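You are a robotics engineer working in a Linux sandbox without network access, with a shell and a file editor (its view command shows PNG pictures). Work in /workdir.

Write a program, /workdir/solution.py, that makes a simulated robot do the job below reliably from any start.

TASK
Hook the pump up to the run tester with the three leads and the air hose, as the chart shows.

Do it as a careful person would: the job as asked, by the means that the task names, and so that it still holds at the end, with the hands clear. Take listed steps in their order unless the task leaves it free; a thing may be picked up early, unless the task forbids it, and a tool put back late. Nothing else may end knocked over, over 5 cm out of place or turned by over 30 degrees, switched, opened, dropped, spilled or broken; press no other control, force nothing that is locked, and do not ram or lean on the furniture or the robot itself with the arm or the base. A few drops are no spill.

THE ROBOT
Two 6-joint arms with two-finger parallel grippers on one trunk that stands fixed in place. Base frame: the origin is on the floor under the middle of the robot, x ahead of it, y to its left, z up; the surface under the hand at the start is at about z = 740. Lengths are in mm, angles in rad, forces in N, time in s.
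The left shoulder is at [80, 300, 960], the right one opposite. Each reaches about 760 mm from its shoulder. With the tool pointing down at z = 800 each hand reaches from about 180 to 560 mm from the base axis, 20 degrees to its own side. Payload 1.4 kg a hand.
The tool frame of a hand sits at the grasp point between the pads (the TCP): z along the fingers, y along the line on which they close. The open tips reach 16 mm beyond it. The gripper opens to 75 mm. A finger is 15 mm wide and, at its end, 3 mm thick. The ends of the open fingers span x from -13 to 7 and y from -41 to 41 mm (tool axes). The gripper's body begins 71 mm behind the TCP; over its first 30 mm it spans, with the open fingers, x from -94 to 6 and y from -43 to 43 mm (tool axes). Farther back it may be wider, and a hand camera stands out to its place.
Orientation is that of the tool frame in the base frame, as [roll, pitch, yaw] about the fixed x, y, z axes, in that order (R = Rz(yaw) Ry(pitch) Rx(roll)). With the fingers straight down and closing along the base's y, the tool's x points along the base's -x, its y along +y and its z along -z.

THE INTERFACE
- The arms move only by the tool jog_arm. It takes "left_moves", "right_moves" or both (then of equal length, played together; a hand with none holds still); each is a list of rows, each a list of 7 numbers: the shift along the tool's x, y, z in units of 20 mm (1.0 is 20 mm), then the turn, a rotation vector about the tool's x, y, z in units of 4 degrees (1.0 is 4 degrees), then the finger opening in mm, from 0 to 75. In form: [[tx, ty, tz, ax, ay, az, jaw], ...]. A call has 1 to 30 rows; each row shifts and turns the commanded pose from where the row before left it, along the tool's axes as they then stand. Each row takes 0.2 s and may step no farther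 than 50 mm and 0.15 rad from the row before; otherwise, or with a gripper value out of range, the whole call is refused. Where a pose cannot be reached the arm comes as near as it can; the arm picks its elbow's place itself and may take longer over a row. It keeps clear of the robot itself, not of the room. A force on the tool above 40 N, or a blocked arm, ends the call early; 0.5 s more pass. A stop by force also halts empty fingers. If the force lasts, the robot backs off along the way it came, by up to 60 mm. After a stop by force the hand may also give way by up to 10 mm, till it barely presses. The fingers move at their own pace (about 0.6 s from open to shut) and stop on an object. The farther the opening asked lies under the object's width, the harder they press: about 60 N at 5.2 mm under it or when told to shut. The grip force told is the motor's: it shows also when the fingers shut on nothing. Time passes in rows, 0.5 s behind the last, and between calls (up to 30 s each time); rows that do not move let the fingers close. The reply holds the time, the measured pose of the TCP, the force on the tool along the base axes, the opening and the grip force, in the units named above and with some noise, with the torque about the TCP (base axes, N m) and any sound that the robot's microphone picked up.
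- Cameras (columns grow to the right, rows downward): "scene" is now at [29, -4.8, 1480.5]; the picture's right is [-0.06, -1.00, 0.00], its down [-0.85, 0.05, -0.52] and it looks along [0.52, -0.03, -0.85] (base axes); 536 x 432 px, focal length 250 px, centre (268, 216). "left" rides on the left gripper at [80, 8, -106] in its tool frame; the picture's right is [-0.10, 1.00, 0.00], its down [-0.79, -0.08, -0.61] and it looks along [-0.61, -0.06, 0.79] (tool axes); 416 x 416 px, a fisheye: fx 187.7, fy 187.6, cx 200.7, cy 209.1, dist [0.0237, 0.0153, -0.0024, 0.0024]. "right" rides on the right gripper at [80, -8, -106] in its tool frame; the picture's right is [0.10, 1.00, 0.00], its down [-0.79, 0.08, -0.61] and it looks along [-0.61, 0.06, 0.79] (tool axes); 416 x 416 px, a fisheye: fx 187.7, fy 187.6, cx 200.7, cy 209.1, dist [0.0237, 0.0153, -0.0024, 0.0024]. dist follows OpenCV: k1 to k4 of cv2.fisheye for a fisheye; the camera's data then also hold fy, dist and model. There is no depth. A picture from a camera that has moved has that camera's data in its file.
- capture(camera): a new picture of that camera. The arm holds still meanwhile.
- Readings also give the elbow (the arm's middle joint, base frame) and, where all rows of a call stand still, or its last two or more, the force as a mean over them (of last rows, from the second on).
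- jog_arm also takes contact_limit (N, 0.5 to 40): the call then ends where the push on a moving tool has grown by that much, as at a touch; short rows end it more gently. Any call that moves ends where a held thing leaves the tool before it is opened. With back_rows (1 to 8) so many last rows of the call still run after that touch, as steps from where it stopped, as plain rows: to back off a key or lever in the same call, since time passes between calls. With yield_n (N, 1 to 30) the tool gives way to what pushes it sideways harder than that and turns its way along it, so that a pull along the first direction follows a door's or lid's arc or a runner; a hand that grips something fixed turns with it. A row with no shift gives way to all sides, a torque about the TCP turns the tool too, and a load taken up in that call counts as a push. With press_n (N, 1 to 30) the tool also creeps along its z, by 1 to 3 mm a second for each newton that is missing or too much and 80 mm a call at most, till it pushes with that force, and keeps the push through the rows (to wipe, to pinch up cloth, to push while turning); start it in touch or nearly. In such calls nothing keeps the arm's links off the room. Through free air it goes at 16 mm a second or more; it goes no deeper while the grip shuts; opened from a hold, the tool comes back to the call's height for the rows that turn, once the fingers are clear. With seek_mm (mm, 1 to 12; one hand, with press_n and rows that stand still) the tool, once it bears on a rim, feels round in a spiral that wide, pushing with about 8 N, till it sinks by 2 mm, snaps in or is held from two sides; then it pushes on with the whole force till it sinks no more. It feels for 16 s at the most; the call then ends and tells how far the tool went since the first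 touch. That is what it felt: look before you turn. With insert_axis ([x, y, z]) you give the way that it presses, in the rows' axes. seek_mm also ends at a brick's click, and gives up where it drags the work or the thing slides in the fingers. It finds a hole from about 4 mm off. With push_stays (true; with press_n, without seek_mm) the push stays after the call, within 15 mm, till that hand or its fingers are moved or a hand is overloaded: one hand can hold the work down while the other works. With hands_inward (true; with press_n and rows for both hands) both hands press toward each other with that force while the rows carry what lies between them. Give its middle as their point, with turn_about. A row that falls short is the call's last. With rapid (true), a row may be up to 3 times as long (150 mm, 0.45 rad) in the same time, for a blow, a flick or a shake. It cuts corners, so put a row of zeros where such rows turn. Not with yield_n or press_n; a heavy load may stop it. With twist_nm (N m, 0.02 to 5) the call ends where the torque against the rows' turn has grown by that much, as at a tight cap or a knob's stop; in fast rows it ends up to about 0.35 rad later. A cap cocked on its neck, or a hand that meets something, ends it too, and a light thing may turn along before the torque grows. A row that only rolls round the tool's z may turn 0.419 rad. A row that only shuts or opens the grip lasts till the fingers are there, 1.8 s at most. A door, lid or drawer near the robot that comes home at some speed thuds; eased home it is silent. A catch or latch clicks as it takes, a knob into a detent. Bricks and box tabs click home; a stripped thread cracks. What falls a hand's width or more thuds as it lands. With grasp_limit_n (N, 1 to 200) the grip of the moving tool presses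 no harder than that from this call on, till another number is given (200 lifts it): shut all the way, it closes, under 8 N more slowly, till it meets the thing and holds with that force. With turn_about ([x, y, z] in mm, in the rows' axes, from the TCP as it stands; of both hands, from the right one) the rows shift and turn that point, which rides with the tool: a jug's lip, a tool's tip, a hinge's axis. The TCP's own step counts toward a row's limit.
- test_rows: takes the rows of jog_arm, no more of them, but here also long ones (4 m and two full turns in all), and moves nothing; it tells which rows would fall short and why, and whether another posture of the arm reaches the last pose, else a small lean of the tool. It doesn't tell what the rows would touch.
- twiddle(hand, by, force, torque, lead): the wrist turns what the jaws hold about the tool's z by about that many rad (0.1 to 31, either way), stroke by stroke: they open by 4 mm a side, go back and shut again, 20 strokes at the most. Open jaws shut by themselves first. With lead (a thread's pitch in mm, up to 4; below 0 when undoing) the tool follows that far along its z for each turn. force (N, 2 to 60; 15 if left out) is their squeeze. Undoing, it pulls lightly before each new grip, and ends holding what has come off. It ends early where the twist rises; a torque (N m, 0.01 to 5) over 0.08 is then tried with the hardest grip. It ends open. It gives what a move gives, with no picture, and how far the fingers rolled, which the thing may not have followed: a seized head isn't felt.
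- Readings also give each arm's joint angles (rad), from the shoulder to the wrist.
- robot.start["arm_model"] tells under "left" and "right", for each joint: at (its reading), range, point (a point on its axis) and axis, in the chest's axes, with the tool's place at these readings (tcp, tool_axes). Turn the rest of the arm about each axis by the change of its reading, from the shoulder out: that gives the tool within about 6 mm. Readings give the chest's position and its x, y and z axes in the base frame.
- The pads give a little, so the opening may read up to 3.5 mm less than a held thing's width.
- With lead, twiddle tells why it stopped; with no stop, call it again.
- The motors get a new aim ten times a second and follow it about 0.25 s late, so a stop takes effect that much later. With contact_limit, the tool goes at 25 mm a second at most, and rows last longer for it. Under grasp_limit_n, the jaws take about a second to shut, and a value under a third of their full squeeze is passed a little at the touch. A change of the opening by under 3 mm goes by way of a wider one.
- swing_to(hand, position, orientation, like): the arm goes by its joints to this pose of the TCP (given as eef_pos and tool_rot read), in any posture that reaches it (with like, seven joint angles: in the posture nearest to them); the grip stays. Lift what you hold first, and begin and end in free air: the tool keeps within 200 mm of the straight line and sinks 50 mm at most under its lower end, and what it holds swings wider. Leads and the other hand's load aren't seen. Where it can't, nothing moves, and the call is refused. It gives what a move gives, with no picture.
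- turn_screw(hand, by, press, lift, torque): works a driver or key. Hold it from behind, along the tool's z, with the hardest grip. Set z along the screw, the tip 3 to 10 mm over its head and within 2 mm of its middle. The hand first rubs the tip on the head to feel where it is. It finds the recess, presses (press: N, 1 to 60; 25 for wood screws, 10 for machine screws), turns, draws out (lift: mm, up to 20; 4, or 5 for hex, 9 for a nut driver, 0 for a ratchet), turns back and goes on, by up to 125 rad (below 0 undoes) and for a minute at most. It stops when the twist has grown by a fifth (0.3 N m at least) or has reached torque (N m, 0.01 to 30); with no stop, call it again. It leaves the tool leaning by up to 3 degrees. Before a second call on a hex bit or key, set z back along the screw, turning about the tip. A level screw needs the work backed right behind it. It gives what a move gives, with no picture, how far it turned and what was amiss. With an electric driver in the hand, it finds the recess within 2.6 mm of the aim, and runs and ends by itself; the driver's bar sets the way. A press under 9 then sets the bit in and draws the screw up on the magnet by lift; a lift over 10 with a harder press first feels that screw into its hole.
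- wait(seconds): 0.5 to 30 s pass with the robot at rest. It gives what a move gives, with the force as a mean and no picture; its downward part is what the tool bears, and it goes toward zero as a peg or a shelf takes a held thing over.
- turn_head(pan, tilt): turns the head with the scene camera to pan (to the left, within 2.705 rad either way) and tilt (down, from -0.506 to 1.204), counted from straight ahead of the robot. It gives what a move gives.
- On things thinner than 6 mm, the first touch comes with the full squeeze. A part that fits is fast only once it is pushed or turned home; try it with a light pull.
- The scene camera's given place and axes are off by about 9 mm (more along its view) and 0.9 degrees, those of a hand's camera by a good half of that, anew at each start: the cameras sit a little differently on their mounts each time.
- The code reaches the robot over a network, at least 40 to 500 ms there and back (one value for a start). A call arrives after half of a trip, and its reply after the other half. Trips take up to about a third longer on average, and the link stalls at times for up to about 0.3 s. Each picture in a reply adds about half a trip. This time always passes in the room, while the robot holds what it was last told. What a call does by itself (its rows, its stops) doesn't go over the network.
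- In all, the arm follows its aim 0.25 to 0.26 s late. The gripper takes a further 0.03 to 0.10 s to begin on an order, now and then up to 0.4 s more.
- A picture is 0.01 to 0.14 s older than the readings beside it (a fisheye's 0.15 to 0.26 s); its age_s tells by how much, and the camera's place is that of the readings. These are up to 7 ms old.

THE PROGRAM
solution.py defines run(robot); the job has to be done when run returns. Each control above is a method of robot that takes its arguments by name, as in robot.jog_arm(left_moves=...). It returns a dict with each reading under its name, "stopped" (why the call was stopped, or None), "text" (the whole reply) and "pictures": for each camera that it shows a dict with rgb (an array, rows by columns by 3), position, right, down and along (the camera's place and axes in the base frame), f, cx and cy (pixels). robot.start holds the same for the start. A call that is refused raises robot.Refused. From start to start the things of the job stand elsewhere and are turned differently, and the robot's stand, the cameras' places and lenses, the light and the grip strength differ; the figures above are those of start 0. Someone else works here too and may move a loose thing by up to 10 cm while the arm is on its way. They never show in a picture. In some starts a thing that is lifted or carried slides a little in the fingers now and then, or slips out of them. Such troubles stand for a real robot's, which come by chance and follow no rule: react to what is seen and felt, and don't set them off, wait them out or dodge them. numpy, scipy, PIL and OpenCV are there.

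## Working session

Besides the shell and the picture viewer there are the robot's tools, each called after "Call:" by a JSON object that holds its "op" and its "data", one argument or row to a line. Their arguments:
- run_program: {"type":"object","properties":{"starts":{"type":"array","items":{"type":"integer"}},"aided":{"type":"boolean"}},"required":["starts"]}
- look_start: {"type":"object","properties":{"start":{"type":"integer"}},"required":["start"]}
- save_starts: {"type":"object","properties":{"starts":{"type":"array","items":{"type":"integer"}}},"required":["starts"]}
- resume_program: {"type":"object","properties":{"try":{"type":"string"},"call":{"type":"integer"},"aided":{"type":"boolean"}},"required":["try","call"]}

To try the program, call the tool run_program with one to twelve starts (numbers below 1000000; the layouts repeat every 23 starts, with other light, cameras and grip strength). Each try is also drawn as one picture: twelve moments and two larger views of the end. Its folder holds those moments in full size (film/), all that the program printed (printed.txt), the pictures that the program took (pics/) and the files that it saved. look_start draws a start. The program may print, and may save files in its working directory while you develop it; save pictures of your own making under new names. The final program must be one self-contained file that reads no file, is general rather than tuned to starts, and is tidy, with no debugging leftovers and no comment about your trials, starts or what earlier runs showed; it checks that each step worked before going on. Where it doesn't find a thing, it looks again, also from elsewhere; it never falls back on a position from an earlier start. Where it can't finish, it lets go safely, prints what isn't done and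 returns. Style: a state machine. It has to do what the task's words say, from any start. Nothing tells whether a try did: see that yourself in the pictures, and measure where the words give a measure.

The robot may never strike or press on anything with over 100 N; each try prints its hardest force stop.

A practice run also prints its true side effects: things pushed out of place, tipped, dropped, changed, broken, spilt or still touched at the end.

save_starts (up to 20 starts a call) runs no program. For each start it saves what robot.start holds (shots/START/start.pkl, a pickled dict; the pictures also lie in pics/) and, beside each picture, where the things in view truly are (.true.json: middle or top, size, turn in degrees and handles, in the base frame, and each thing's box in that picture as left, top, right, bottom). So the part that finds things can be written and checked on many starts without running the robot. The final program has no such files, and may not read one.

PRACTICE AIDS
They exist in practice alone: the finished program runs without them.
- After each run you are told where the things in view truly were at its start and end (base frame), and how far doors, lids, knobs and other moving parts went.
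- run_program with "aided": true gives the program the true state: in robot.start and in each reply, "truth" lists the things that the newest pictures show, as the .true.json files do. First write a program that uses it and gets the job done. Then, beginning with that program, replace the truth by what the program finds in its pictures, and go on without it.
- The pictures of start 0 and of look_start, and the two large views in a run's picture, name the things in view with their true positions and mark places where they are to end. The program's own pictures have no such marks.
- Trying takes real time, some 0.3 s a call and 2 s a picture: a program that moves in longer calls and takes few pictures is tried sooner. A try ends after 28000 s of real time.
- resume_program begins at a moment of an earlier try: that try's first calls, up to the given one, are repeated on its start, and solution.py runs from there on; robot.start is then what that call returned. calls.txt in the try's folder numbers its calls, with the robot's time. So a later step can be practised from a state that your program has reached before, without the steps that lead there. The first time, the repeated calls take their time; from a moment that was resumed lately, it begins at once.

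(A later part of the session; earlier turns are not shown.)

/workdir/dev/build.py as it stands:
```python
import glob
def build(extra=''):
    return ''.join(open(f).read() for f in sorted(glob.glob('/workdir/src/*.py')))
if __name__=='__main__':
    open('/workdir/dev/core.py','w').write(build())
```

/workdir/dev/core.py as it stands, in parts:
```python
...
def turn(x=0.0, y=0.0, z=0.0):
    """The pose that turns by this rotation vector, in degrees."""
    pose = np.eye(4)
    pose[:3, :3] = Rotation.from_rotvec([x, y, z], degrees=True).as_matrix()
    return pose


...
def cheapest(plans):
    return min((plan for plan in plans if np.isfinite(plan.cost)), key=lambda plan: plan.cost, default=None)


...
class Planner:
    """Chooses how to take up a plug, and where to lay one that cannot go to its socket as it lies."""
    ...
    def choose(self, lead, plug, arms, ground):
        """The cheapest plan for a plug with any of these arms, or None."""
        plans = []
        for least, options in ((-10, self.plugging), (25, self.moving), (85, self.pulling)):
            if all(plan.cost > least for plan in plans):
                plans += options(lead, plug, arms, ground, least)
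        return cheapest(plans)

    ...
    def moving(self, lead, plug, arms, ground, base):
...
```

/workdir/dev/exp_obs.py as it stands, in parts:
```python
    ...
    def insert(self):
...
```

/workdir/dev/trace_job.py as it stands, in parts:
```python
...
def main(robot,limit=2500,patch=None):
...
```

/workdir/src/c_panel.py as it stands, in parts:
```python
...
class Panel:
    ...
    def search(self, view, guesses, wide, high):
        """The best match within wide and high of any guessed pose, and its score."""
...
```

View /workdir/runs/031_start81/film.png

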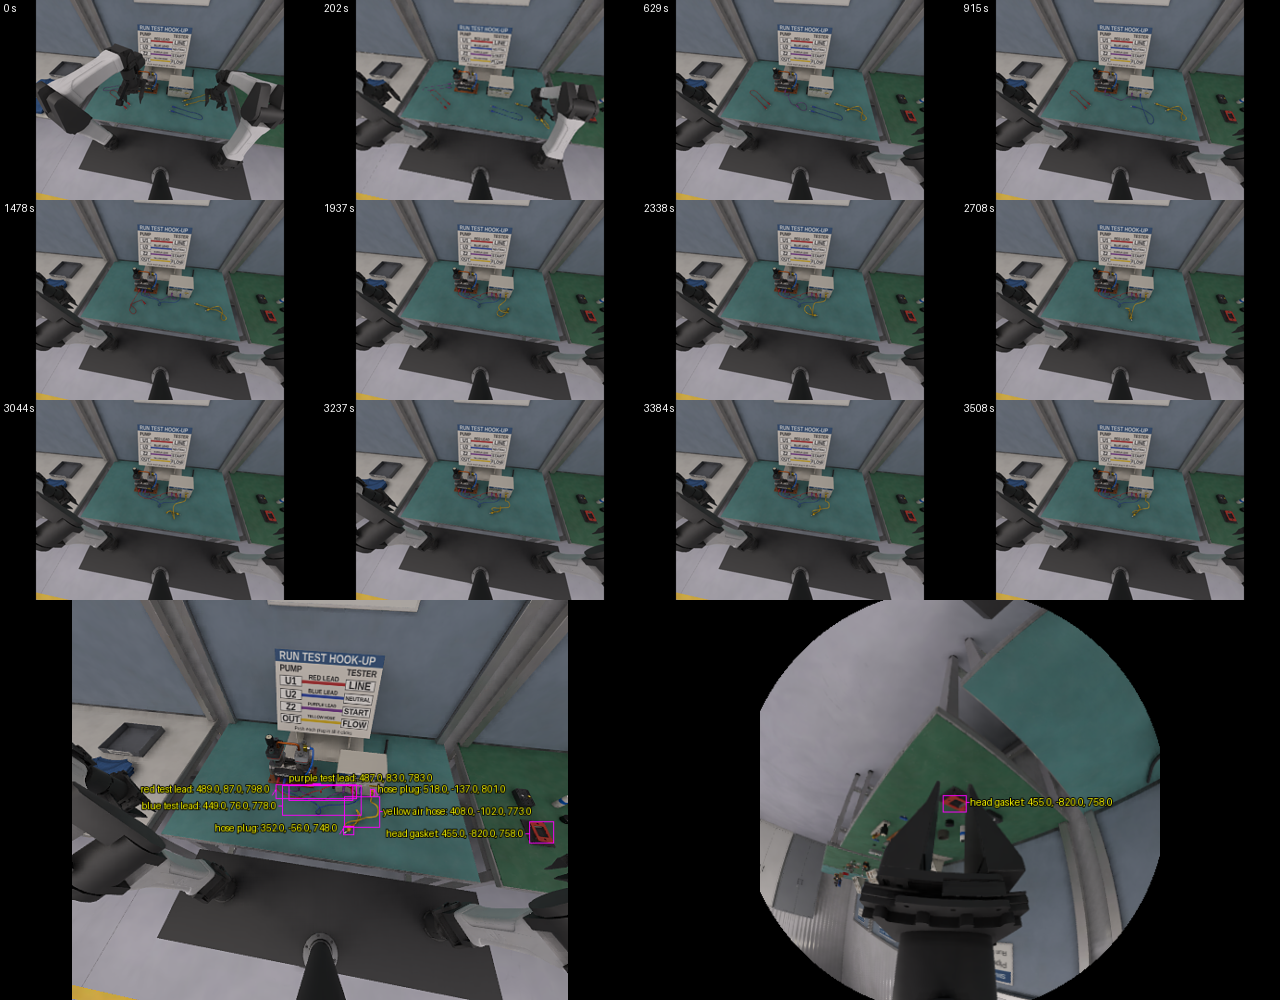

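```bash
cd /workdir && python3 dev/brief.py 031_start88 2>&1 | cut -c1-260 | head -130; cat dev/restore.py | head -40; cat dev/stat.py; find runs -name log.pkl | xargs ls -la | awk '{print $5,$9}' | tail -50
```

```text
##### 031_start88
#57 purp pull L215 (477,259,90) l-49>(282,-140,90) o0
#74 hose pull R242 (473,-162,87) l25>(394,0,87) o4
#92 hose plug R-5 (402,29,77)>FLOW o14 OK18
#119 hose !! inspect: no plug of the air hose lies here hose (477,-239,-13) R
#124 hose move R76 (513,-126,32)>(478,-70,-30) o14
#145 hose plug L-4 (489,-77,-2)>OUT !! pick: the fingers shut to 0.2 mm <blocked>
#159 hose move R42 (481,-64,23)>(478,0,30) o14
#178 hose pull R202 (403,-195,132) l-25>(338,-315,132) o3 !! lay_down: the cable is caught PUT_DOWN
#196 hose pull R217 (425,-62,73) l25>(422,-420,73) o4
#221 hose move R46 (402,-356,159) l20>(394,-280,-60) o14
#240 hose pull R203 (307,-191,25) l0>(310,-315,25) o5
#261 hose plug R2 (353,-366,-84)>OUT o14 miss0(-2,-4,-0) miss9(2,-1,7) REGRIP !! regrip: the plug is not between the fingers
#309 hose !! inspect: no plug of the air hose lies here hose (434,-148,-80) L
#318 hose !! inspect: no plug of the air hose lies here hose (436,-182,102) L
#329 red plug L-6 (329,98,-108)>U1 o11 OK12
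#352 red move L43 (372,85,-107) l25>(478,0,30) o11
#370 red plug R-5 (487,-5,12)>LINE o11 OK12
#395 hose pull L133 (437,59,178) l-25>(338,-105,178) o4
#415 hose plug L-4 (443,-91,-13)>OUT o14 None !! measure: the plug does not show between the fingers aside(478,-35,-30)
#437 hose plug L-4 (479,-31,-40)>OUT o14 None !! measure: the plug does not show between the fingers aside(478,-70,-30)
#459 purp plug R-4 (358,65,54)>START o11 OK12
#483 purp move R48 (274,-143,-12) l0>(422,-350,0) o11
#498 purp plug R3 (417,-352,0)>Z2 o11 OK12
#522 blue move R40 (365,-166,116) l0>(422,-350,30) o11
#541 blue plug R-7 (412,-352,12)>NEUTRAL o11 OK15
#565 blue move R46 (392,-111,105) l25>(394,-280,-60) o11
#582 blue move L98 (400,-285,-60)>(394,140,-60) !! pick: the fingers came down on something
#593 blue plug L-6 (397,-250,-18)>U2 !! pick: the fingers came down on something
#603 blue plug L39 (397,-250,-18)>U2 o11 REGRIP OK12
#637 hose pull R100 (398,-12,136) l0>(282,-175,136) o5 <out of reach> <out of reach> <out of reach>
#655 hose plug L-4 (380,-205,-106)>OUT o15 !! bring: the cable is caught aside(394,70,-60) !! lay_down: the cable is caught PUT_DOWN
#685 hose !! inspect: no plug of the air hose lies here hose (460,-186,121) R
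#691 hose plug L41 (446,-61,-60)>OUT o14 !! measure: the plug sits too far askew aside(394,-210,-60) !! lay_down: the arm fell short PUT_DOWN
#718 hose move L204 (387,-68,-52)>(394,-210,-60) !! pick: the fingers came down on something
#736 hose pull R96 (304,-59,86) l25>(310,-245,86) !! pick: the fingers shut to 0.0 mm
#758 hose plug L256 (395,-78,-38)>OUT o14 !! bring: the cable is caught aside(394,-210,-60) !! lay_down: the cable is caught PUT_DOWN
#783 hose plug L-4 (354,-154,-77)>OUT o15 !! bring: the cable is caught aside(478,-35,-30) !! lay_down: the cable is caught PUT_DOWN
#810 hose move R113 (338,-62,-121) l-49>(366,70,-60) !! pick: the fingers shut to 4.7 mm
#828 hose move R236 (421,-157,-94) l0>(394,-210,-60) !! pick: the fingers shut to 1.3 mm
#840 hose !! inspect: no plug of the air hose lies here hose (444,-165,-99) R
#845 hose move L102 (341,-68,-93) l25>(394,-175,-60) !! pick: the fingers shut to 4.7 mm
#858 hose !! inspect: no plug of the air hose lies here hose (449,-102,92) L
#866 !! Not done: the air hose is not in OUT. !! real 6198 t 2869 calls 868 pics 140 plugged [2, 2, 2, 1] setbacks [0, 2, 0, 24] rounds 43
"rebuild a Job at a logged picture of an earlier run"
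from harness import *
import core
from core import *
def restore(robot,spy,runs):
    t=robot.start['t']
    best=[]
    for run in runs:
        T={int(c[0]):float(c[1]) for c in (l.split() for l in open(f'/workdir/runs/{run}/calls.txt')) if c[0].isdigit()}
        for e in pickle.load(open(f'/workdir/runs/{run}/log.pkl','rb')):
            k=e['who']!='left'; v=e['view']
            if e['who']=='scene': d=np.abs(Arm_reading(robot.start,e)).max()/10
            else: d=np.abs(np.array(robot.start[e['who']+'_joint angles'])[Chain.JOINTS]-v.angles).max()*300
            best.append((d+abs(T[e['n']]-t)/(0.01*t+1),run,e)); best=sorted(best,key=lambda b:b[0])[:1]
    _,run,e=best[0]; es=[e]
    e=es[-1]; s0=pickle.load(open(f"/workdir/shots/{int(run.split('start')[1])%23}/start.pkl",'rb'))
    print('restored',run,e['n'],e['tag'],'arm_model' in robot.start)
    spy.start={**s0,**robot.start}; spy.n=e['n']
    job=Job(spy)
    for a,d,p,P in zip(job.arms,e['arms'],job.panels,e['panels']):
        a.mount,a.bias,a.fit,a.balance=d['mount'],d['bias'],d['fit'],d['balance']; p.pose=P
    for l,pl in zip(job.leads,e['plugged']):
        l.plugged={a for a in job.arms if a.name in pl}
        if l.name==e['lead']: job.lead=l
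    return job,e
def Arm_reading(start,e):
    return np.r_[np.array(start['left_eef_pos'])-e['arms'][0]['pose'][:3,3],np.array(start['right_eef_pos'])-e['arms'][1]['pose'][:3,3]]
import sys,re,glob,numpy as np,collections
C=collections.defaultdict(collections.Counter)
for a in sys.argv[1:]:
  for d in sorted(glob.glob(f'/workdir/runs/{a}*')):
    txt=open(d+'/out.txt').read()
    for blk in txt.split('== survey')[1:]:
        m=re.search(r'== (?:inspect|search) #\d+ t=\d+ real=\d+ (\w+)',blk)
        if not m: continue
        c=C['hose' if m[1]=='air' else 'lead']; c['rounds']+=1
        if 'no plug of' in blk: c['noplug']+=1
        p=re.search(r'  plan (\w+) .*\n(?: +true d \[([^\]]*)\])?',blk)
        if p:
            c[p[1]]+=1
            ph=p[1]!='pull' and p[2] and np.linalg.norm(np.array(p[2].split(),float)[:2]-[8,0])>22
            if ph: c['phantom plan']+=1
            elif 'pick: ' in blk: c['pickfail '+p[1]]+=1
        for k in ('does not show','askew','is caught','== release','not between','== search'):
            if k in blk: c[k]+=1
for k,c in C.items(): print(k,dict(c))
4919440 runs/003_start0/log.pkl
4891052 runs/004_start1/log.pkl
4891077 runs/004_start10/log.pkl
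4891045 runs/004_start11/log.pkl
4891491 runs/004_start12/log.pkl
4891077 runs/004_start2/log.pkl
4891619 runs/004_start3/log.pkl
4892812 runs/004_start4/log.pkl
4891061 runs/004_start5/log.pkl
4892467 runs/004_start6/log.pkl
4891045 runs/004_start7/log.pkl
4891049 runs/004_start8/log.pkl
4891634 runs/004_start9/log.pkl
11533575 runs/005_start0/log.pkl
3133283 runs/006_start0/log.pkl
18513798 runs/007_start0/log.pkl
18515471 runs/007_start13/log.pkl
18513114 runs/007_start17/log.pkl
18513771 runs/007_start3/log.pkl
18512190 runs/007_start7/log.pkl
18511641 runs/007_start9/log.pkl
3707371 runs/008_start1/log.pkl
25865292 runs/009_start1/log.pkl
17174790 runs/016_start0/log.pkl
18801956 runs/016_start1/log.pkl
19496016 runs/016_start3/log.pkl
17871244 runs/016_start6/log.pkl
930189 runs/017_start0/log.pkl
930314 runs/017_start1/log.pkl
930189 runs/017_start4/log.pkl
930314 runs/017_start5/log.pkl
930189 runs/017_start6/log.pkl
930314 runs/017_start9/log.pkl
26461584 runs/018_start0/log.pkl
26924900 runs/021_start4/log.pkl
16943846 runs/024_start9/log.pkl
23212747 runs/025_start10/log.pkl
24146021 runs/026_start1/log.pkl
24606151 runs/026_start8/log.pkl
28555424 runs/028_start15/log.pkl
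```

```bash
cd /workdir && cat > dev/t80.py <<'E'
import re,glob,collections,numpy as np
rows=[]
for d in sorted(glob.glob('/workdir/runs/0[23]*')):
    try: txt=open(d+'/out.txt').read()
    except: continue
    m=re.search(r'plugged \[(.*?)\] setbacks \[(.*?)\] rounds (\d+)',txt)
    if not m: continue
    seq=[];rounds=collections.Counter(); rel=[]
    for blk in txt.split('== survey')[1:]:
        k=re.search(r'== (?:inspect|search) #\d+ t=\d+ real=\d+ (\w+)',blk)
        if not k: continue
        c={'air':'H','red':'r','blue':'b','purple':'p'}[k[1]]
        rounds[c]+=1; seq.append(c+('*' if '== release' in blk else ''))
    print(d.split('/')[-1].ljust(12),m[1].replace(', ',''),m[2].ljust(12),''.join(seq))
E
python3 dev/t80.py
```

```text
021_start4   2000 0, 0, 0, 0   rr*rr*
024_start0   2222 0, 0, 1, 0   p*ppp*H*H*r*rr*b*b*
024_start10  2122 0, 14, 1, 0  ppp*pp*b*bbbbbbbH*H*rr*rr*bbbbbbbbbbb
024_start11  2222 0, 0, 0, 0   b*bbb*pp*pp*r*r*H*HHH*
024_start13  2222 0, 0, 0, 7   pp*p*H*HHHHHHHrr*rr*b*bb*HH*
024_start19  2222 3, 0, 1, 2   pp*pp*HHHHHHbb*bb*rr*rrrrrrH*H*rrr*
024_start2   2222 0, 0, 0, 0   bb*bb*r*rr*p*p*H*H*
024_start3   2222 0, 0, 9, 0   pp*pppHH*H*r*rr*pppppb*bb*pppppp*p*
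024_start5   2222 0, 4, 0, 6   bbbbp*p*r*r*H*HHHHHHHHHHH*bbbb*bb*
024_start6   2222 0, 0, 0, 2   pppppppp*p*r*r*H*HHH*bb*bbbb*
024_start7   2222 0, 3, 1, 0   pp*pp*HHH*HH*r*rr*b*bbbbbb*
024_start8   2221 0, 1, 0, 14  p*p*HHHr*r*bb*bbb*HHHH*HHHHHHHHH
024_start9   0000 1, 0, 0, 0   
025_start10  0100 0, 0, 0, 0   pbb*
026_start1   0010 0, 0, 0, 0   rpp*p
026_start8   2010 0, 0, 0, 0   p*r*r*
027_start10  2222 1, 5, 1, 3   pbb*bb*p*pppp*bbbbbbbrr*rrr*bbbbb*H*HHHHH*
027_start14  2222 0, 6, 2, 1   bppp*ppppbbb*bbbbbr*r*H*HHHHH*pp*bbbbbbb*
027_start15  2212 1, 1, 13, 2  pppppH*HHHHH*b*bbbb*rr*rrrr*ppp*ppppp*pppppppppp
027_start16  2222 6, 0, 0, 1   p*p*H*HHHHHH*rr*rrrrrb*bb*rrrrrrr*
027_start18  2222 0, 0, 0, 0   p*pp*r*rr*H*H*bb*b*
027_start20  2222 0, 7, 0, 4   p*bp*HHr*r*b*bbbbbbbbbH*HHH*bb*
027_start21  2222 0, 2, 0, 0   ppp*p*H*HH*b*bbbb*rr*rr*
027_start22  2222 0, 0, 5, 0   pppHppppH*H*r*rr*bb*bb*p*pppp*
027_start5   2221 0, 1, 0, 12  bp*p*bb*bb*r*r*HHHHHHHH*HHHHHHHHHHHHHHHHHHHHHHH
027_start7   2222 0, 0, 1, 1   pHHH*H*p*pp*r*rr*b*bb*
027_start8   2222 0, 4, 1, 1   p*r*r*ppp*HHH*H*bb*bbbbbbbb*
027_start9   2222 0, 2, 1, 0   HH*H*pp*ppp*rr*rr*b*bbbb*
028_start15  0021 0, 0, 0, 0   pp*p*H*H
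029_start25  2222 0, 0, 1, 0   bbp*ppp*b*bbb*r*rr*H*HH*
029_start27  2222 0, 0, 0, 0   p*pp*rr*rr*H*H*b*b*
029_start28  2222 0, 1, 0, 0   bb*p*p*bbb*r*r*H*HHHH*
029_start30  2222 0, 1, 0, 1   pHH*HH*p*pp*r*rr*b*bbb*
029_start31  2222 0, 0, 0, 0   p*r*r*p*HHH*HH*bb*b*
029_start33  2222 0, 0, 2, 12  pbb*bb*p*ppppp*rr*r*HHHHHHHHHHHHHH*HHH*
029_start35  2222 0, 0, 4, 8   Hpppp*pp*H*HHHHHrrr*r*b*bbb*HHHHHHHHHHH*
029_start36  2222 0, 0, 2, 2   H*HHpHH*b*bb*pp*ppppp*rr*rr*
029_start38  2222 0, 4, 0, 0   pp*p*b*bbbbbbbb*H*HH*rr*rrrrrrrrr*
029_start40  2222 0, 0, 4, 1   pppp*prr*rrr*H*HH*b*bbb*ppppp*
029_start42  2222 6, 1, 0, 0   pHHH*HH*p*pppp*r*rrrrrrrrbb*bbb*rrrr*
029_start43  2222 0, 0, 0, 0   bp*p*HH*H*r*r*b*bbbbb*
031_start71  2222 0, 0, 0, 0   bp*pp*b*bb*r*rr*H*H*
031_start72  2222 0, 3, 0, 1   pHH*HHH*p*pppp*r*rr*b*bbbbbbb*
031_start75  2222 0, 0, 1, 0   ppr*prr*p*pp*HH*H*bb*bb*
031_start76  2222 0, 0, 0, 4   pHHH*HHHp*pp*rr*rrr*b*bb*HH*
031_start79  2222 0, 0, 2, 1   pbb*bb*p*ppp*H*HHH*rr*rr*
031_start80  2222 7, 0, 0, 0   bb*b*pp*pppppp*H*HHH*r*rrrrrrrrrrrrr*
031_start81  2221 1, 0, 2, 24  Hppp*ppppp*b*bb*rrr*rrrrr*H*HHHHHHHHHHHHHHHHHHHHHHHHHHHHHHH
031_start82  2222 0, 0, 0, 2   H*HHpHH*p*pp*b*bb*rr*rr*
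031_start84  2222 4, 1, 0, 0   pp*p*b*bbbbb*H*HH*rr*rrrrrrrrrrrr*
031_start86  2222 1, 3, 1, 0   pppp*p*H*H*b*bbbbbbbb*rrrr*r*
031_start88  2221 0, 2, 0, 24  pHH*HHHHHHHHHHHr*rr*HHHp*pp*bb*bbbb*HHHHHHHHHHHHH
031_start91  2222 0, 4, 1, 0   pHH*HH*p*pppp*r*rr*b*bbbbbbbbbb*
```

```bash
cd /workdir && python3 dev/stat.py 029 031; python3 dev/brief.py 029 031 > /tmp/b.txt; grep -o '!! [a-z_]*: [a-zA-Z ]*' /tmp/b.txt | sed 's/ hose$//; s/ lies here.*//; s/ aside//; s/ PUT//' | sort | uniq -c | sort -rn | head -30; grep -A200 '031_start80' /tmp/b.txt | grep -m14 ' red ' | cut -c1-200; grep -A200 '031_start84' /tmp/b.txt | grep -m14 ' red ' | cut -c1-200;  grep -A200 '031_start91' /tmp/b.txt | grep -m14 ' blue ' | cut -c1-200; grep -A200 '029_start33' /tmp/b.txt | grep -m17 ' hose ' | cut -c1-200;
```

```text
lead {'rounds': 364, 'pull': 65, 'plug': 159, '== release': 144, 'pickfail plug': 8, 'move': 138, 'is caught': 22, 'phantom plan': 19, 'noplug': 2, '== search': 10, 'pickfail move': 10, 'askew': 3, 'pickfail pull': 5}
hose {'rounds': 175, 'plug': 73, '== release': 46, 'move': 57, 'pull': 32, 'pickfail move': 7, 'pickfail plug': 9, '== search': 1, 'phantom plan': 20, 'pickfail pull': 13, 'is caught': 8, 'noplug': 13, 'does not show': 4, 'askew': 3, 'not between': 1}
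     35 !! pick: the fingers came down on something
     29 !! pick: the fingers shut to 
     26 !! lay_down: the cable is caught
     13 !! inspect: no plug of the air hose
      9 !! bring: the cable is caught
      6 !! measure: the plug sits too far askew
      4 !! pick: the arm fell short
      4 !! measure: the plug does not show between the fingers
      4 !! lay_down: the arm fell short
      2 !! lift: the cable is caught
      2 !! inspect: no plug of the purple lead
      1 !! survey: stopped in row 
      1 !! regrip: the plug is not between the fingers
      1 !! lift: the arm does not reach
      1 !! lay_down: no free way
      1 !! bring: stopped in row 
#371 red plug L25 (390,139,-54)>U1 o11 OK15
#395 red pull L175 (373,258,115) l0>(366,385,115) o2
#411 red move L89 (371,279,-122) l0>(422,245,60) o11
#465 red plug R-3 (415,231,54)>LINE o11 !! bring: the cable is caught aside(394,-35,60) !! lay_down: the cable is caught PUT_DOWN
#487 SEARCH red pull L216 (460,143,100) l0>(310,140,100) o0 !! lay_down: the cable is caught PUT_DOWN
#513 red move L231 (476,93,31) l25>(394,210,60) o11 !! lay_down: the cable is caught PUT_DOWN
#535 red pull L249 (376,6,1) l25>(338,280,1) o0
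#579 SEARCH red move L227 (438,113,57) l0>(394,210,60) !! pick: the fingers came down on something
#600 red plug L268 (436,113,59)>LINE o12 !! bring: the cable is caught aside(394,210,-60) !! lay_down: the cable is caught PUT_DOWN
#631 SEARCH red pull L97 (366,108,66) l-25>(282,175,66) o2
#649 red move L37 (349,185,31) l0>(394,245,60) o11
#670 red plug R42 (395,240,36)>LINE o11 OK12
#366 red move L45 (382,337,-124) l20>(394,280,60) o11
#388 red move L34 (320,380,119) l0>(422,385,30) o11
#348 red move L42 (327,203,-117) l0>(478,455,-30) o11
#367 red plug L-9 (457,476,-56)>U1 o11 OK12
#390 red move L45 (289,227,-106) l0>(394,245,60) o11
#409 red move L82 (378,235,62)>(422,315,-30) o11
#432 red pull L199 (373,298,92) l0>(310,455,92) o2 !! lay_down: the cable is caught PUT_DOWN
#453 red pull L201 (333,307,144) l0>(310,175,144) o2
#470 red pull L94 (298,247,74) l0>(450,420,74) o2
#485 red move L47 (387,437,-166) l0>(394,245,60) o11
#502 red plug R-3 (386,243,103)>LINE !! pick: the fingers came down on something
#514 red plug R42 (388,250,103)>LINE !! pick: the fingers came down on something
#526 red plug R87 (391,260,102)>LINE !! pick: the arm fell short
#535 red move L91 (382,235,103) l-20>(394,385,30) o11
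#554 red move L105 (393,388,21)>(450,455,30) o12
#571 red plug L1 (436,459,-49)>LINE o11 miss0(-11,3,-10) miss0(-11,3,-11) miss0(-11,2,-7) OK15
#408 blue plug R15 (337,-182,105)>NEUTRAL o11 OK12
#430 blue move R40 (370,-181,117) l0>(394,-140,-30) o11
#449 blue pull R93 (345,-107,1) l25>(338,-280,1) <out of reach> <out of reach> !! pick: the fingers came down on something
#464 blue pull R149 (345,-107,1) l25>(450,-280,1) <passed its limit> !! pick: the fingers came down on something
#479 blue pull R203 (388,-174,105) l0>(282,-245,105) o2 !! lay_down: the cable is caught PUT_DOWN
#500 blue plug L32 (390,-170,-25)>U2 o11 miss0(-2,2,-8) miss0(-9,2,-7) miss0(-11,2,-5) miss0(-10,2,-8) z2.0/p-16 z-3.2/p-16 !! measure: the plug sits too far askew aside(394,140,-60)
#569 blue move R65 (391,150,-66) l-20>(394,-245,-60) o12
#587 blue move R106 (368,-202,-168) l-25>(394,-175,-60) o11
#603 blue move R39 (396,-104,71) l0>(394,-210,-30) o11
#622 blue move R148 (342,-180,151) l-25>(394,-175,-60) o11
#643 SEARCH blue plug L-6 (428,-197,-87)>U2 o11 miss0(-10,3,-6) miss0(-14,3,-7) OK22
#396 hose move R229 (363,-13,96) l25>(394,175,60) !! pick: the fingers came down on something
#408 SEARCH hose plug R254 (361,-11,97)>FLOW !! pick: the fingers shut to 26.7 mm
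#424 hose move R275 (347,3,113) l25>(394,175,60) !! pick: the fingers came down on something
#436 hose move R76 (377,-53,120) l25>(394,175,60) !! pick: the fingers shut to 9.4 mm
#450 hose pull R287 (382,-46,88) l0>(310,-175,88) !! pick: the fingers came down on something
#461 hose plug R308 (344,0,120)>FLOW !! pick: the fingers shut to 27.7 mm
#474 hose pull L290 (384,-91,109) l-25>(310,210,109) !! pick: the fingers came down on something
#484 hose move L319 (346,0,115) l0>(394,175,60) !! pick: the fingers came down on something
#494 hose pull R214 (220,76,90) l0>(282,-280,90) !! pick: the fingers shut to 0.0 mm
#507 hose pull R218 (213,118,91) l0>(310,-315,91) !! pick: the fingers shut to 0.1 mm <out of reach>
#520 hose pull L110 (416,-134,104) l-25>(282,245,104) !! pick: the fingers came down on something
#531 hose pull L120 (427,-185,105) l-49>(310,315,105) o4
#550 hose move L39 (308,395,131) l-20>(394,455,60) o15
#566 hose plug L-2 (386,444,102)>OUT o14 OK15
#592 hose move L134 (364,33,-88) l25>(422,-175,-30) o14 !! lay_down: the cable is caught PUT_DOWN
#614 hose move R47 (404,-159,-76) l25>(450,-210,0) o14
#630 hose plug R-6 (435,-219,-61)>FLOW o14 OK15
```

```bash
cd /workdir && for r in 029_start35 029_start36 031_start88; do grep -B16 -A2 "held None" runs/$r/out.txt | grep -v '   <' | cut -c1-170; echo; done | head -90; cat dev/harness.py | head -50
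```

```text
  match 0.97
  match 0.97
  socket [514.4 183.4 802.6 | -0.2 0.0 0.0] d [-1.  -0.8  1. ] true d [ 5.   1.  -5.4] z 803.0 yaw 69.0 tilt 81
== enter #648 t=2031 real=3973 air hose
   settled [-23.3 -0.5 0.9 | -0.1 -0.3 -0.3]
   #650 bear [-3  0  1] 0 -> [-3.7 0.7 0.9 | 0.2 0.0 -0.0] [0.3, -0.6, 0.0] 13.6 []
   #651 bear [-1.7  0.7  0.9] 5 -> [-0.4 1.2 3.2 | 0.2 -0.3 0.1] [-7.9, -0.2, 1.3] 13.6 []
   #652 bear [1.6 1.2 3.2] 9 -> [0.8 2.0 3.7 | 0.0 -0.1 0.2] [-14.7, 0.5, 3.7] 13.6 []
== push #652 t=2040 real=3994 air hose
   #653 bear [2.8 2.  3.7] 12 -> [1.0 2.2 3.0 | 0.0 0.4 0.4] [-16.1, -0.8, 4.5] 13.6 []
   #654 bear [3.  2.  3.7] 15 -> [0.9 2.0 2.0 | -0.0 0.7 0.5] [-17.3, 0.8, 5.0] 13.6 []
   #655 bear [2.9 2.  3.7] 18 -> [0.5 2.6 -6.5 | -0.1 1.4 0.4] [-12.0, -2.0, 2.3] 13.6 []
   #656 bear [-4.5  1.   1.9] 0 -> [-3.4 2.5 -2.5 | 0.3 1.0 0.2] [-0.1, -0.6, -0.8] 13.6 []
== withdraw #656 t=2045 real=4006 air hose
== measure #657 t=2047 real=4011 air hose
   came [-4.  -1.2  0.8]
  held None
measure: the plug does not show between the fingers
== set_aside #659 t=2050 real=4020 air hose

== inspect #129 t=358 real=696 air hose
  plan plug left cost 37 plug [456.1 -193.0 748.0 | -55.0 0.0 0.0] open 31 lean 49 gx -24.1 -> OUT
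   true d [-7.2 -2.8  6. ] z 754.0 yaw 164.0 tilt 63
== pick #132 t=373 real=718 air hose
   came [5.1 1.1 3.4]
   came [ 1.5 -0.   1. ]
  touch [ 2.2 -4.   2.1] [ 0.1 -1.  -0.1]
  pressed [ 0.4 -2.5  1. ]
  grip (0,) 13.8 58.8 [-0.2 -2.7  0.7] [0.6, -0.4, 4.2]
  opening 13.8 grasp [-22.0 0.0 7.8 | 180.0 48.9 180.0]
== lift #139 t=397 real=763 air hose
== bring #141 t=402 real=779 air hose
== measure #142 t=424 real=845 air hose
   came [-0.3 -0.9  0.8]
  held None
measure: the plug does not show between the fingers
== set_aside #144 t=426 real=855 air hose

== inspect #417 t=1304 real=2973 air hose
  plan plug left cost -4 plug [443.8 -91.1 748.0 | -13.0 0.0 0.0] open 31 lean 49 gx -24.1 -> OUT
   true d [-3.1 -2.6  6. ] z 754.0 yaw -153.0 tilt 63
== pick #420 t=1317 real=3002 air hose
   came [3.2 4.6 0.4]
   came [-0.5 -1.7 -0.3]
   came [-0.6  0.6  0.8]
  touch [-0.1 -0.5  1.6] [ 0.1 -0.5 -0.2]
  pressed [-0.2  0.1  0.5]
  grip (0,) 13.5 58.2 [-1.  -0.7  0.5] [0.3, -0.2, 3.4]
  opening 13.5 grasp [-24.9 0.0 7.8 | 180.0 49.0 180.0]
== lift #427 t=1339 real=3054 air hose
== bring #429 t=1344 real=3070 air hose
== measure #430 t=1354 real=3104 air hose
   came [-2.   1.8 -1.4]
  held None
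measure: the plug does not show between the fingers
== set_aside #432 t=1357 real=3113 air hose
--
== inspect #439 t=1384 real=3199 air hose
  plan plug left cost -4 plug [479.6 -31.9 748.0 | -40.0 0.0 0.0] open 31 lean 49 gx -24.1 -> OUT
   true d [-0.4 -4.8  1. ] z 749.0 yaw -125.0 tilt 79
== pick #442 t=1398 real=3231 air hose
   came [ 2.6  4.1 -0.5]
   came [-0.9 -1.7 -0.1]
   came [1.9 0.4 0.6]
  touch [ 0.3 -0.   1.8] [-0.1  0.  -0.4]
  pressed [-0.9 -0.1  0.1]
  grip (0,) 13.6 57.6 [-1.3  0.3  0.2] [-0.2, -0.2, 4.3]
  opening 13.6 grasp [-25.3 0.0 7.8 | 180.0 48.6 180.0]
== lift #449 t=1419 real=3268 air hose
== bring #451 t=1423 real=3281 air hose
== measure #452 t=1430 real=3301 air hose
   came [-1.5  1.1 -1. ]
  held None
measure: the plug does not show between the fingers
== set_aside #454 t=1433 real=3311 air hose

import os; os.environ['OPENBLAS_NUM_THREADS']='1'
import sys,pickle,warnings,time,traceback; warnings.simplefilter('ignore')
import numpy as np
np.set_printoptions(suppress=True,linewidth=220,precision=1)
def pstr(T):
    from scipy.spatial.transform import Rotation
    return f"[{T[0,3]:.1f} {T[1,3]:.1f} {T[2,3]:.1f} | {' '.join('%.1f'%a for a in Rotation.from_matrix(T[:3,:3]).as_euler('ZYX',degrees=True))}]"
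class Spy:
    def __init__(s,robot):
        s.robot=robot; s.start=robot.start; s.Refused=robot.Refused; s.log=[]; s.n=0; s.truth={}; s.eat(robot.start); s.npic=0; s.t=0
    def eat(s,r):
        if r.get('truth'): s.truth=r['truth']
    def __getattr__(s,k):
        f=getattr(s.robot,k)
        def g(**kw):
            r=f(**kw); s.last=r; s.n+=1; s.eat(r); s.t=r.get('t',s.t)
            if k=='capture': s.npic+=1
            s.log.append((k,kw,{a:b for a,b in r.items() if a not in ('pictures','truth')}))
            extra=[l for l in r['text'].split('\n') if not l.startswith(('t:','left_','right_','chest','head','left joints allow','right joints allow','stops so far'))]
            if k!='capture' and (r['stopped'] or extra): print('   <',s.n,k,{a:b for a,b in kw.items() if 'moves' not in a},extra)
            return r
        return g
def tri(spy,name):
    return [t for t in spy.truth if t['name']==name]
```

```bash
cd /workdir && grep -h -B7 -A7 "== regrip" runs/0[23][79148]*/out.txt | grep -v '   <' | grep -E 'bear|== regrip|== release|== withdraw|regrip:|^--' | sed -E 's/ \| [-0-9. ]+\]/]/; s/   #[0-9]+ bear \[[^]]*\]//' | cut -c1-70 | paste -sd' ' | sed 's/ -- /\n/g' | sed -E 's/\[-?[0-9.]+, [^]]*\] [0-9.]+ //g; s/ t=[0-9]+ real=[0-9]+//g; s/\[\]//g' | cut -c1-520
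```

```text
 9 -> [4.4 -3.1 3.3]   12 -> [5.7 -4.3 3.0]   15 -> [6.2 -4.9 2.0]   18 -> [6.8 -5.5 1.4]   22 -> [7.6 -6.4 0.2]   0 -> [5.5 -1.8 1.4]  == regrip #135 purple lead  12 -> [-1.6 -4.2 -4.6] ['snap']  0 -> [-3.9 -1.2 -6.0] ['snap'] == release #140 purple lead
 5 -> [0.4 0.3 2.8]   9 -> [2.1 0.9 3.8]   12 -> [2.3 1.3 3.4]   15 -> [2.3 1.2 2.7]   18 -> [10.5 2.3 -0.8]   0 -> [5.7 -0.7 -2.4]  == regrip #140 purple lead  12 -> [-2.1 3.4 -0.5]   15 -> [-1.3 2.7 -1.4]   18 -> [-0.7 2.7 -1.6]   22 -> [0.4 3.1 -2.2]   0 -> [-1.7 0.1 -2.0]  == withdraw #148 purple lead
 9 -> [2.1 -1.7 1.4]   12 -> [3.0 -2.3 1.0]   15 -> [3.8 -3.1 0.1]   18 -> [4.7 -3.6 -0.5]   22 -> [6.1 -4.4 -1.7]   0 -> [1.9 -2.1 0.7]  == regrip #307 air hose  12 -> [2.6 -2.1 -5.2]   15 -> [3.8 -3.0 -5.9]   18 -> [8.6 -3.7 -6.6] ['snap']  0 -> [3.5 0.0 -5.1] ['snap'] == release #314 air hose
 9 -> [0.3 1.6 3.8]   12 -> [3.1 1.9 3.4]   15 -> [3.3 2.4 2.9]   18 -> [3.4 3.1 2.1]   22 -> [3.6 3.5 1.4]   0 -> [1.6 1.9 1.8]  == regrip #204 air hose  12 -> [-4.2 1.8 -1.6]   15 -> [-3.0 2.3 -2.0]   18 -> [-2.0 2.8 -2.2]   22 -> [1.7 3.3 -2.9] ['snap']  0 -> [-1.4 0.2 -2.8] ['snap']
 0 -> [4.0 2.0 -1.8] ['snap'] == release #352 blue lead == regrip #364 air hose  8 -> [-5.2 0.9 -0.2]   15 -> [-3.4 0.6 -0.3]   0 -> [-6.1 -0.8 -1.1]  == release #370 air hose
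 9 -> [6.4 0.3 5.9]   12 -> [9.3 0.6 5.3]   15 -> [10.8 0.5 4.6]   18 -> [12.3 1.0 4.0]   22 -> [13.0 1.1 3.3]   0 -> [10.8 1.4 2.8]  == regrip #163 air hose  12 -> [-3.2 0.7 -1.2]   15 -> [-3.0 0.8 -1.7]   18 -> [-2.7 1.0 -2.5]   22 -> [-2.0 1.0 -2.9]   0 -> [-4.4 1.3 -3.4]  == withdraw #171 air hose
 9 -> [2.1 -0.0 5.7]   12 -> [4.2 0.2 5.2]   15 -> [4.6 0.5 4.4]   18 -> [4.6 1.2 4.0]   22 -> [4.9 1.1 3.5]   0 -> [2.2 0.1 3.1]  == regrip #270 blue lead  12 -> [-2.7 0.7 -1.1]   15 -> [-1.5 0.9 -1.7]   18 -> [-0.6 1.3 -2.1]   22 -> [2.2 1.3 -2.2] ['snap']  0 -> [0.6 0.1 -2.5] ['snap']
 9 -> [-1.3 -1.7 3.2]   12 -> [-0.3 -2.9 2.5]   15 -> [2.8 -3.3 3.3]   18 -> [3.8 -4.3 2.1]   22 -> [4.6 -5.1 1.4]   0 -> [2.2 -0.9 4.5]  == regrip #304 air hose regrip: the plug is not between the fingers
 9 -> [-2.7 1.1 1.8]   12 -> [-2.2 1.4 1.5]   15 -> [3.3 1.6 -1.3]   18 -> [6.3 2.0 -2.1]   22 -> [9.6 2.5 -2.5]   0 -> [7.6 1.7 -2.8]  == regrip #630 blue lead  12 -> [-2.2 2.6 -1.6] ['snap']  0 -> [-5.5 0.1 -3.1] ['snap'] == release #635 blue lead
 9 -> [0.8 0.7 4.2]   12 -> [2.1 0.4 3.2]   15 -> [3.0 0.3 3.3]   18 -> [4.1 -0.3 3.4]   22 -> [5.5 -1.0 1.7]   0 -> [1.8 -0.8 3.2]  == regrip #171 air hose  12 -> [0.9 0.1 -2.6]   15 -> [2.1 0.1 -3.2]   18 -> [3.7 -0.5 -3.0]   22 -> [5.1 -1.1 -4.2]   0 -> [0.5 0.5 -2.8]  == withdraw #179 air hose
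 22 -> [5.4 2.5 2.8] ['snap']  0 -> [4.0 2.4 2.6] ['snap'] == release #704 blue lead == regrip #715 blue lead  8 -> [-5.2 1.7 1.4]   15 -> [-2.5 1.4 1.3]   0 -> [-5.2 1.3 0.8]  == release #721 blue lead
```

```bash
cd /workdir && cat > dev/exp_hose.py <<'E'
"hose only, with extra random moves to gather pictures of coils"
import core, numpy as np
from core import *
def patch(job,spy,extra=7):
    rng=np.random.default_rng(int(abs(spy.start['left_eef_pos'][0]*1000+spy.start['right_eef_pos'][1]*100)))
    for l in job.leads[:3]: l.setbacks=999
    hose=job.leads[3]; choose=Planner.choose; spots0=core.SPOTS; st=dict(first=None)
    def ch(self,lead,plug,arms,ground):
        if len(lead.plugged)==1:
            if st['first'] is None: st['first']=job.rounds
            if job.rounds<st['first']+extra:
                core.SPOTS=spots0@turn(z=st.setdefault(job.rounds,rng.choice([0,100,-100,180])))
                try: p=cheapest(list(self.moving(lead,plug,arms,ground,25)))
                finally: core.SPOTS=spots0
                if p and p.cost<200: return p
        return choose(self,lead,plug,arms,ground)
    Planner.choose=ch
E
python3 dev/build.py; cat > solution.py <<'E'
import sys; sys.path.insert(0,'/workdir/dev')
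import trace_job, exp_hose
def run(robot): trace_job.main(robot,1150,exp_hose.patch)
E
```

```text
(no output)
```

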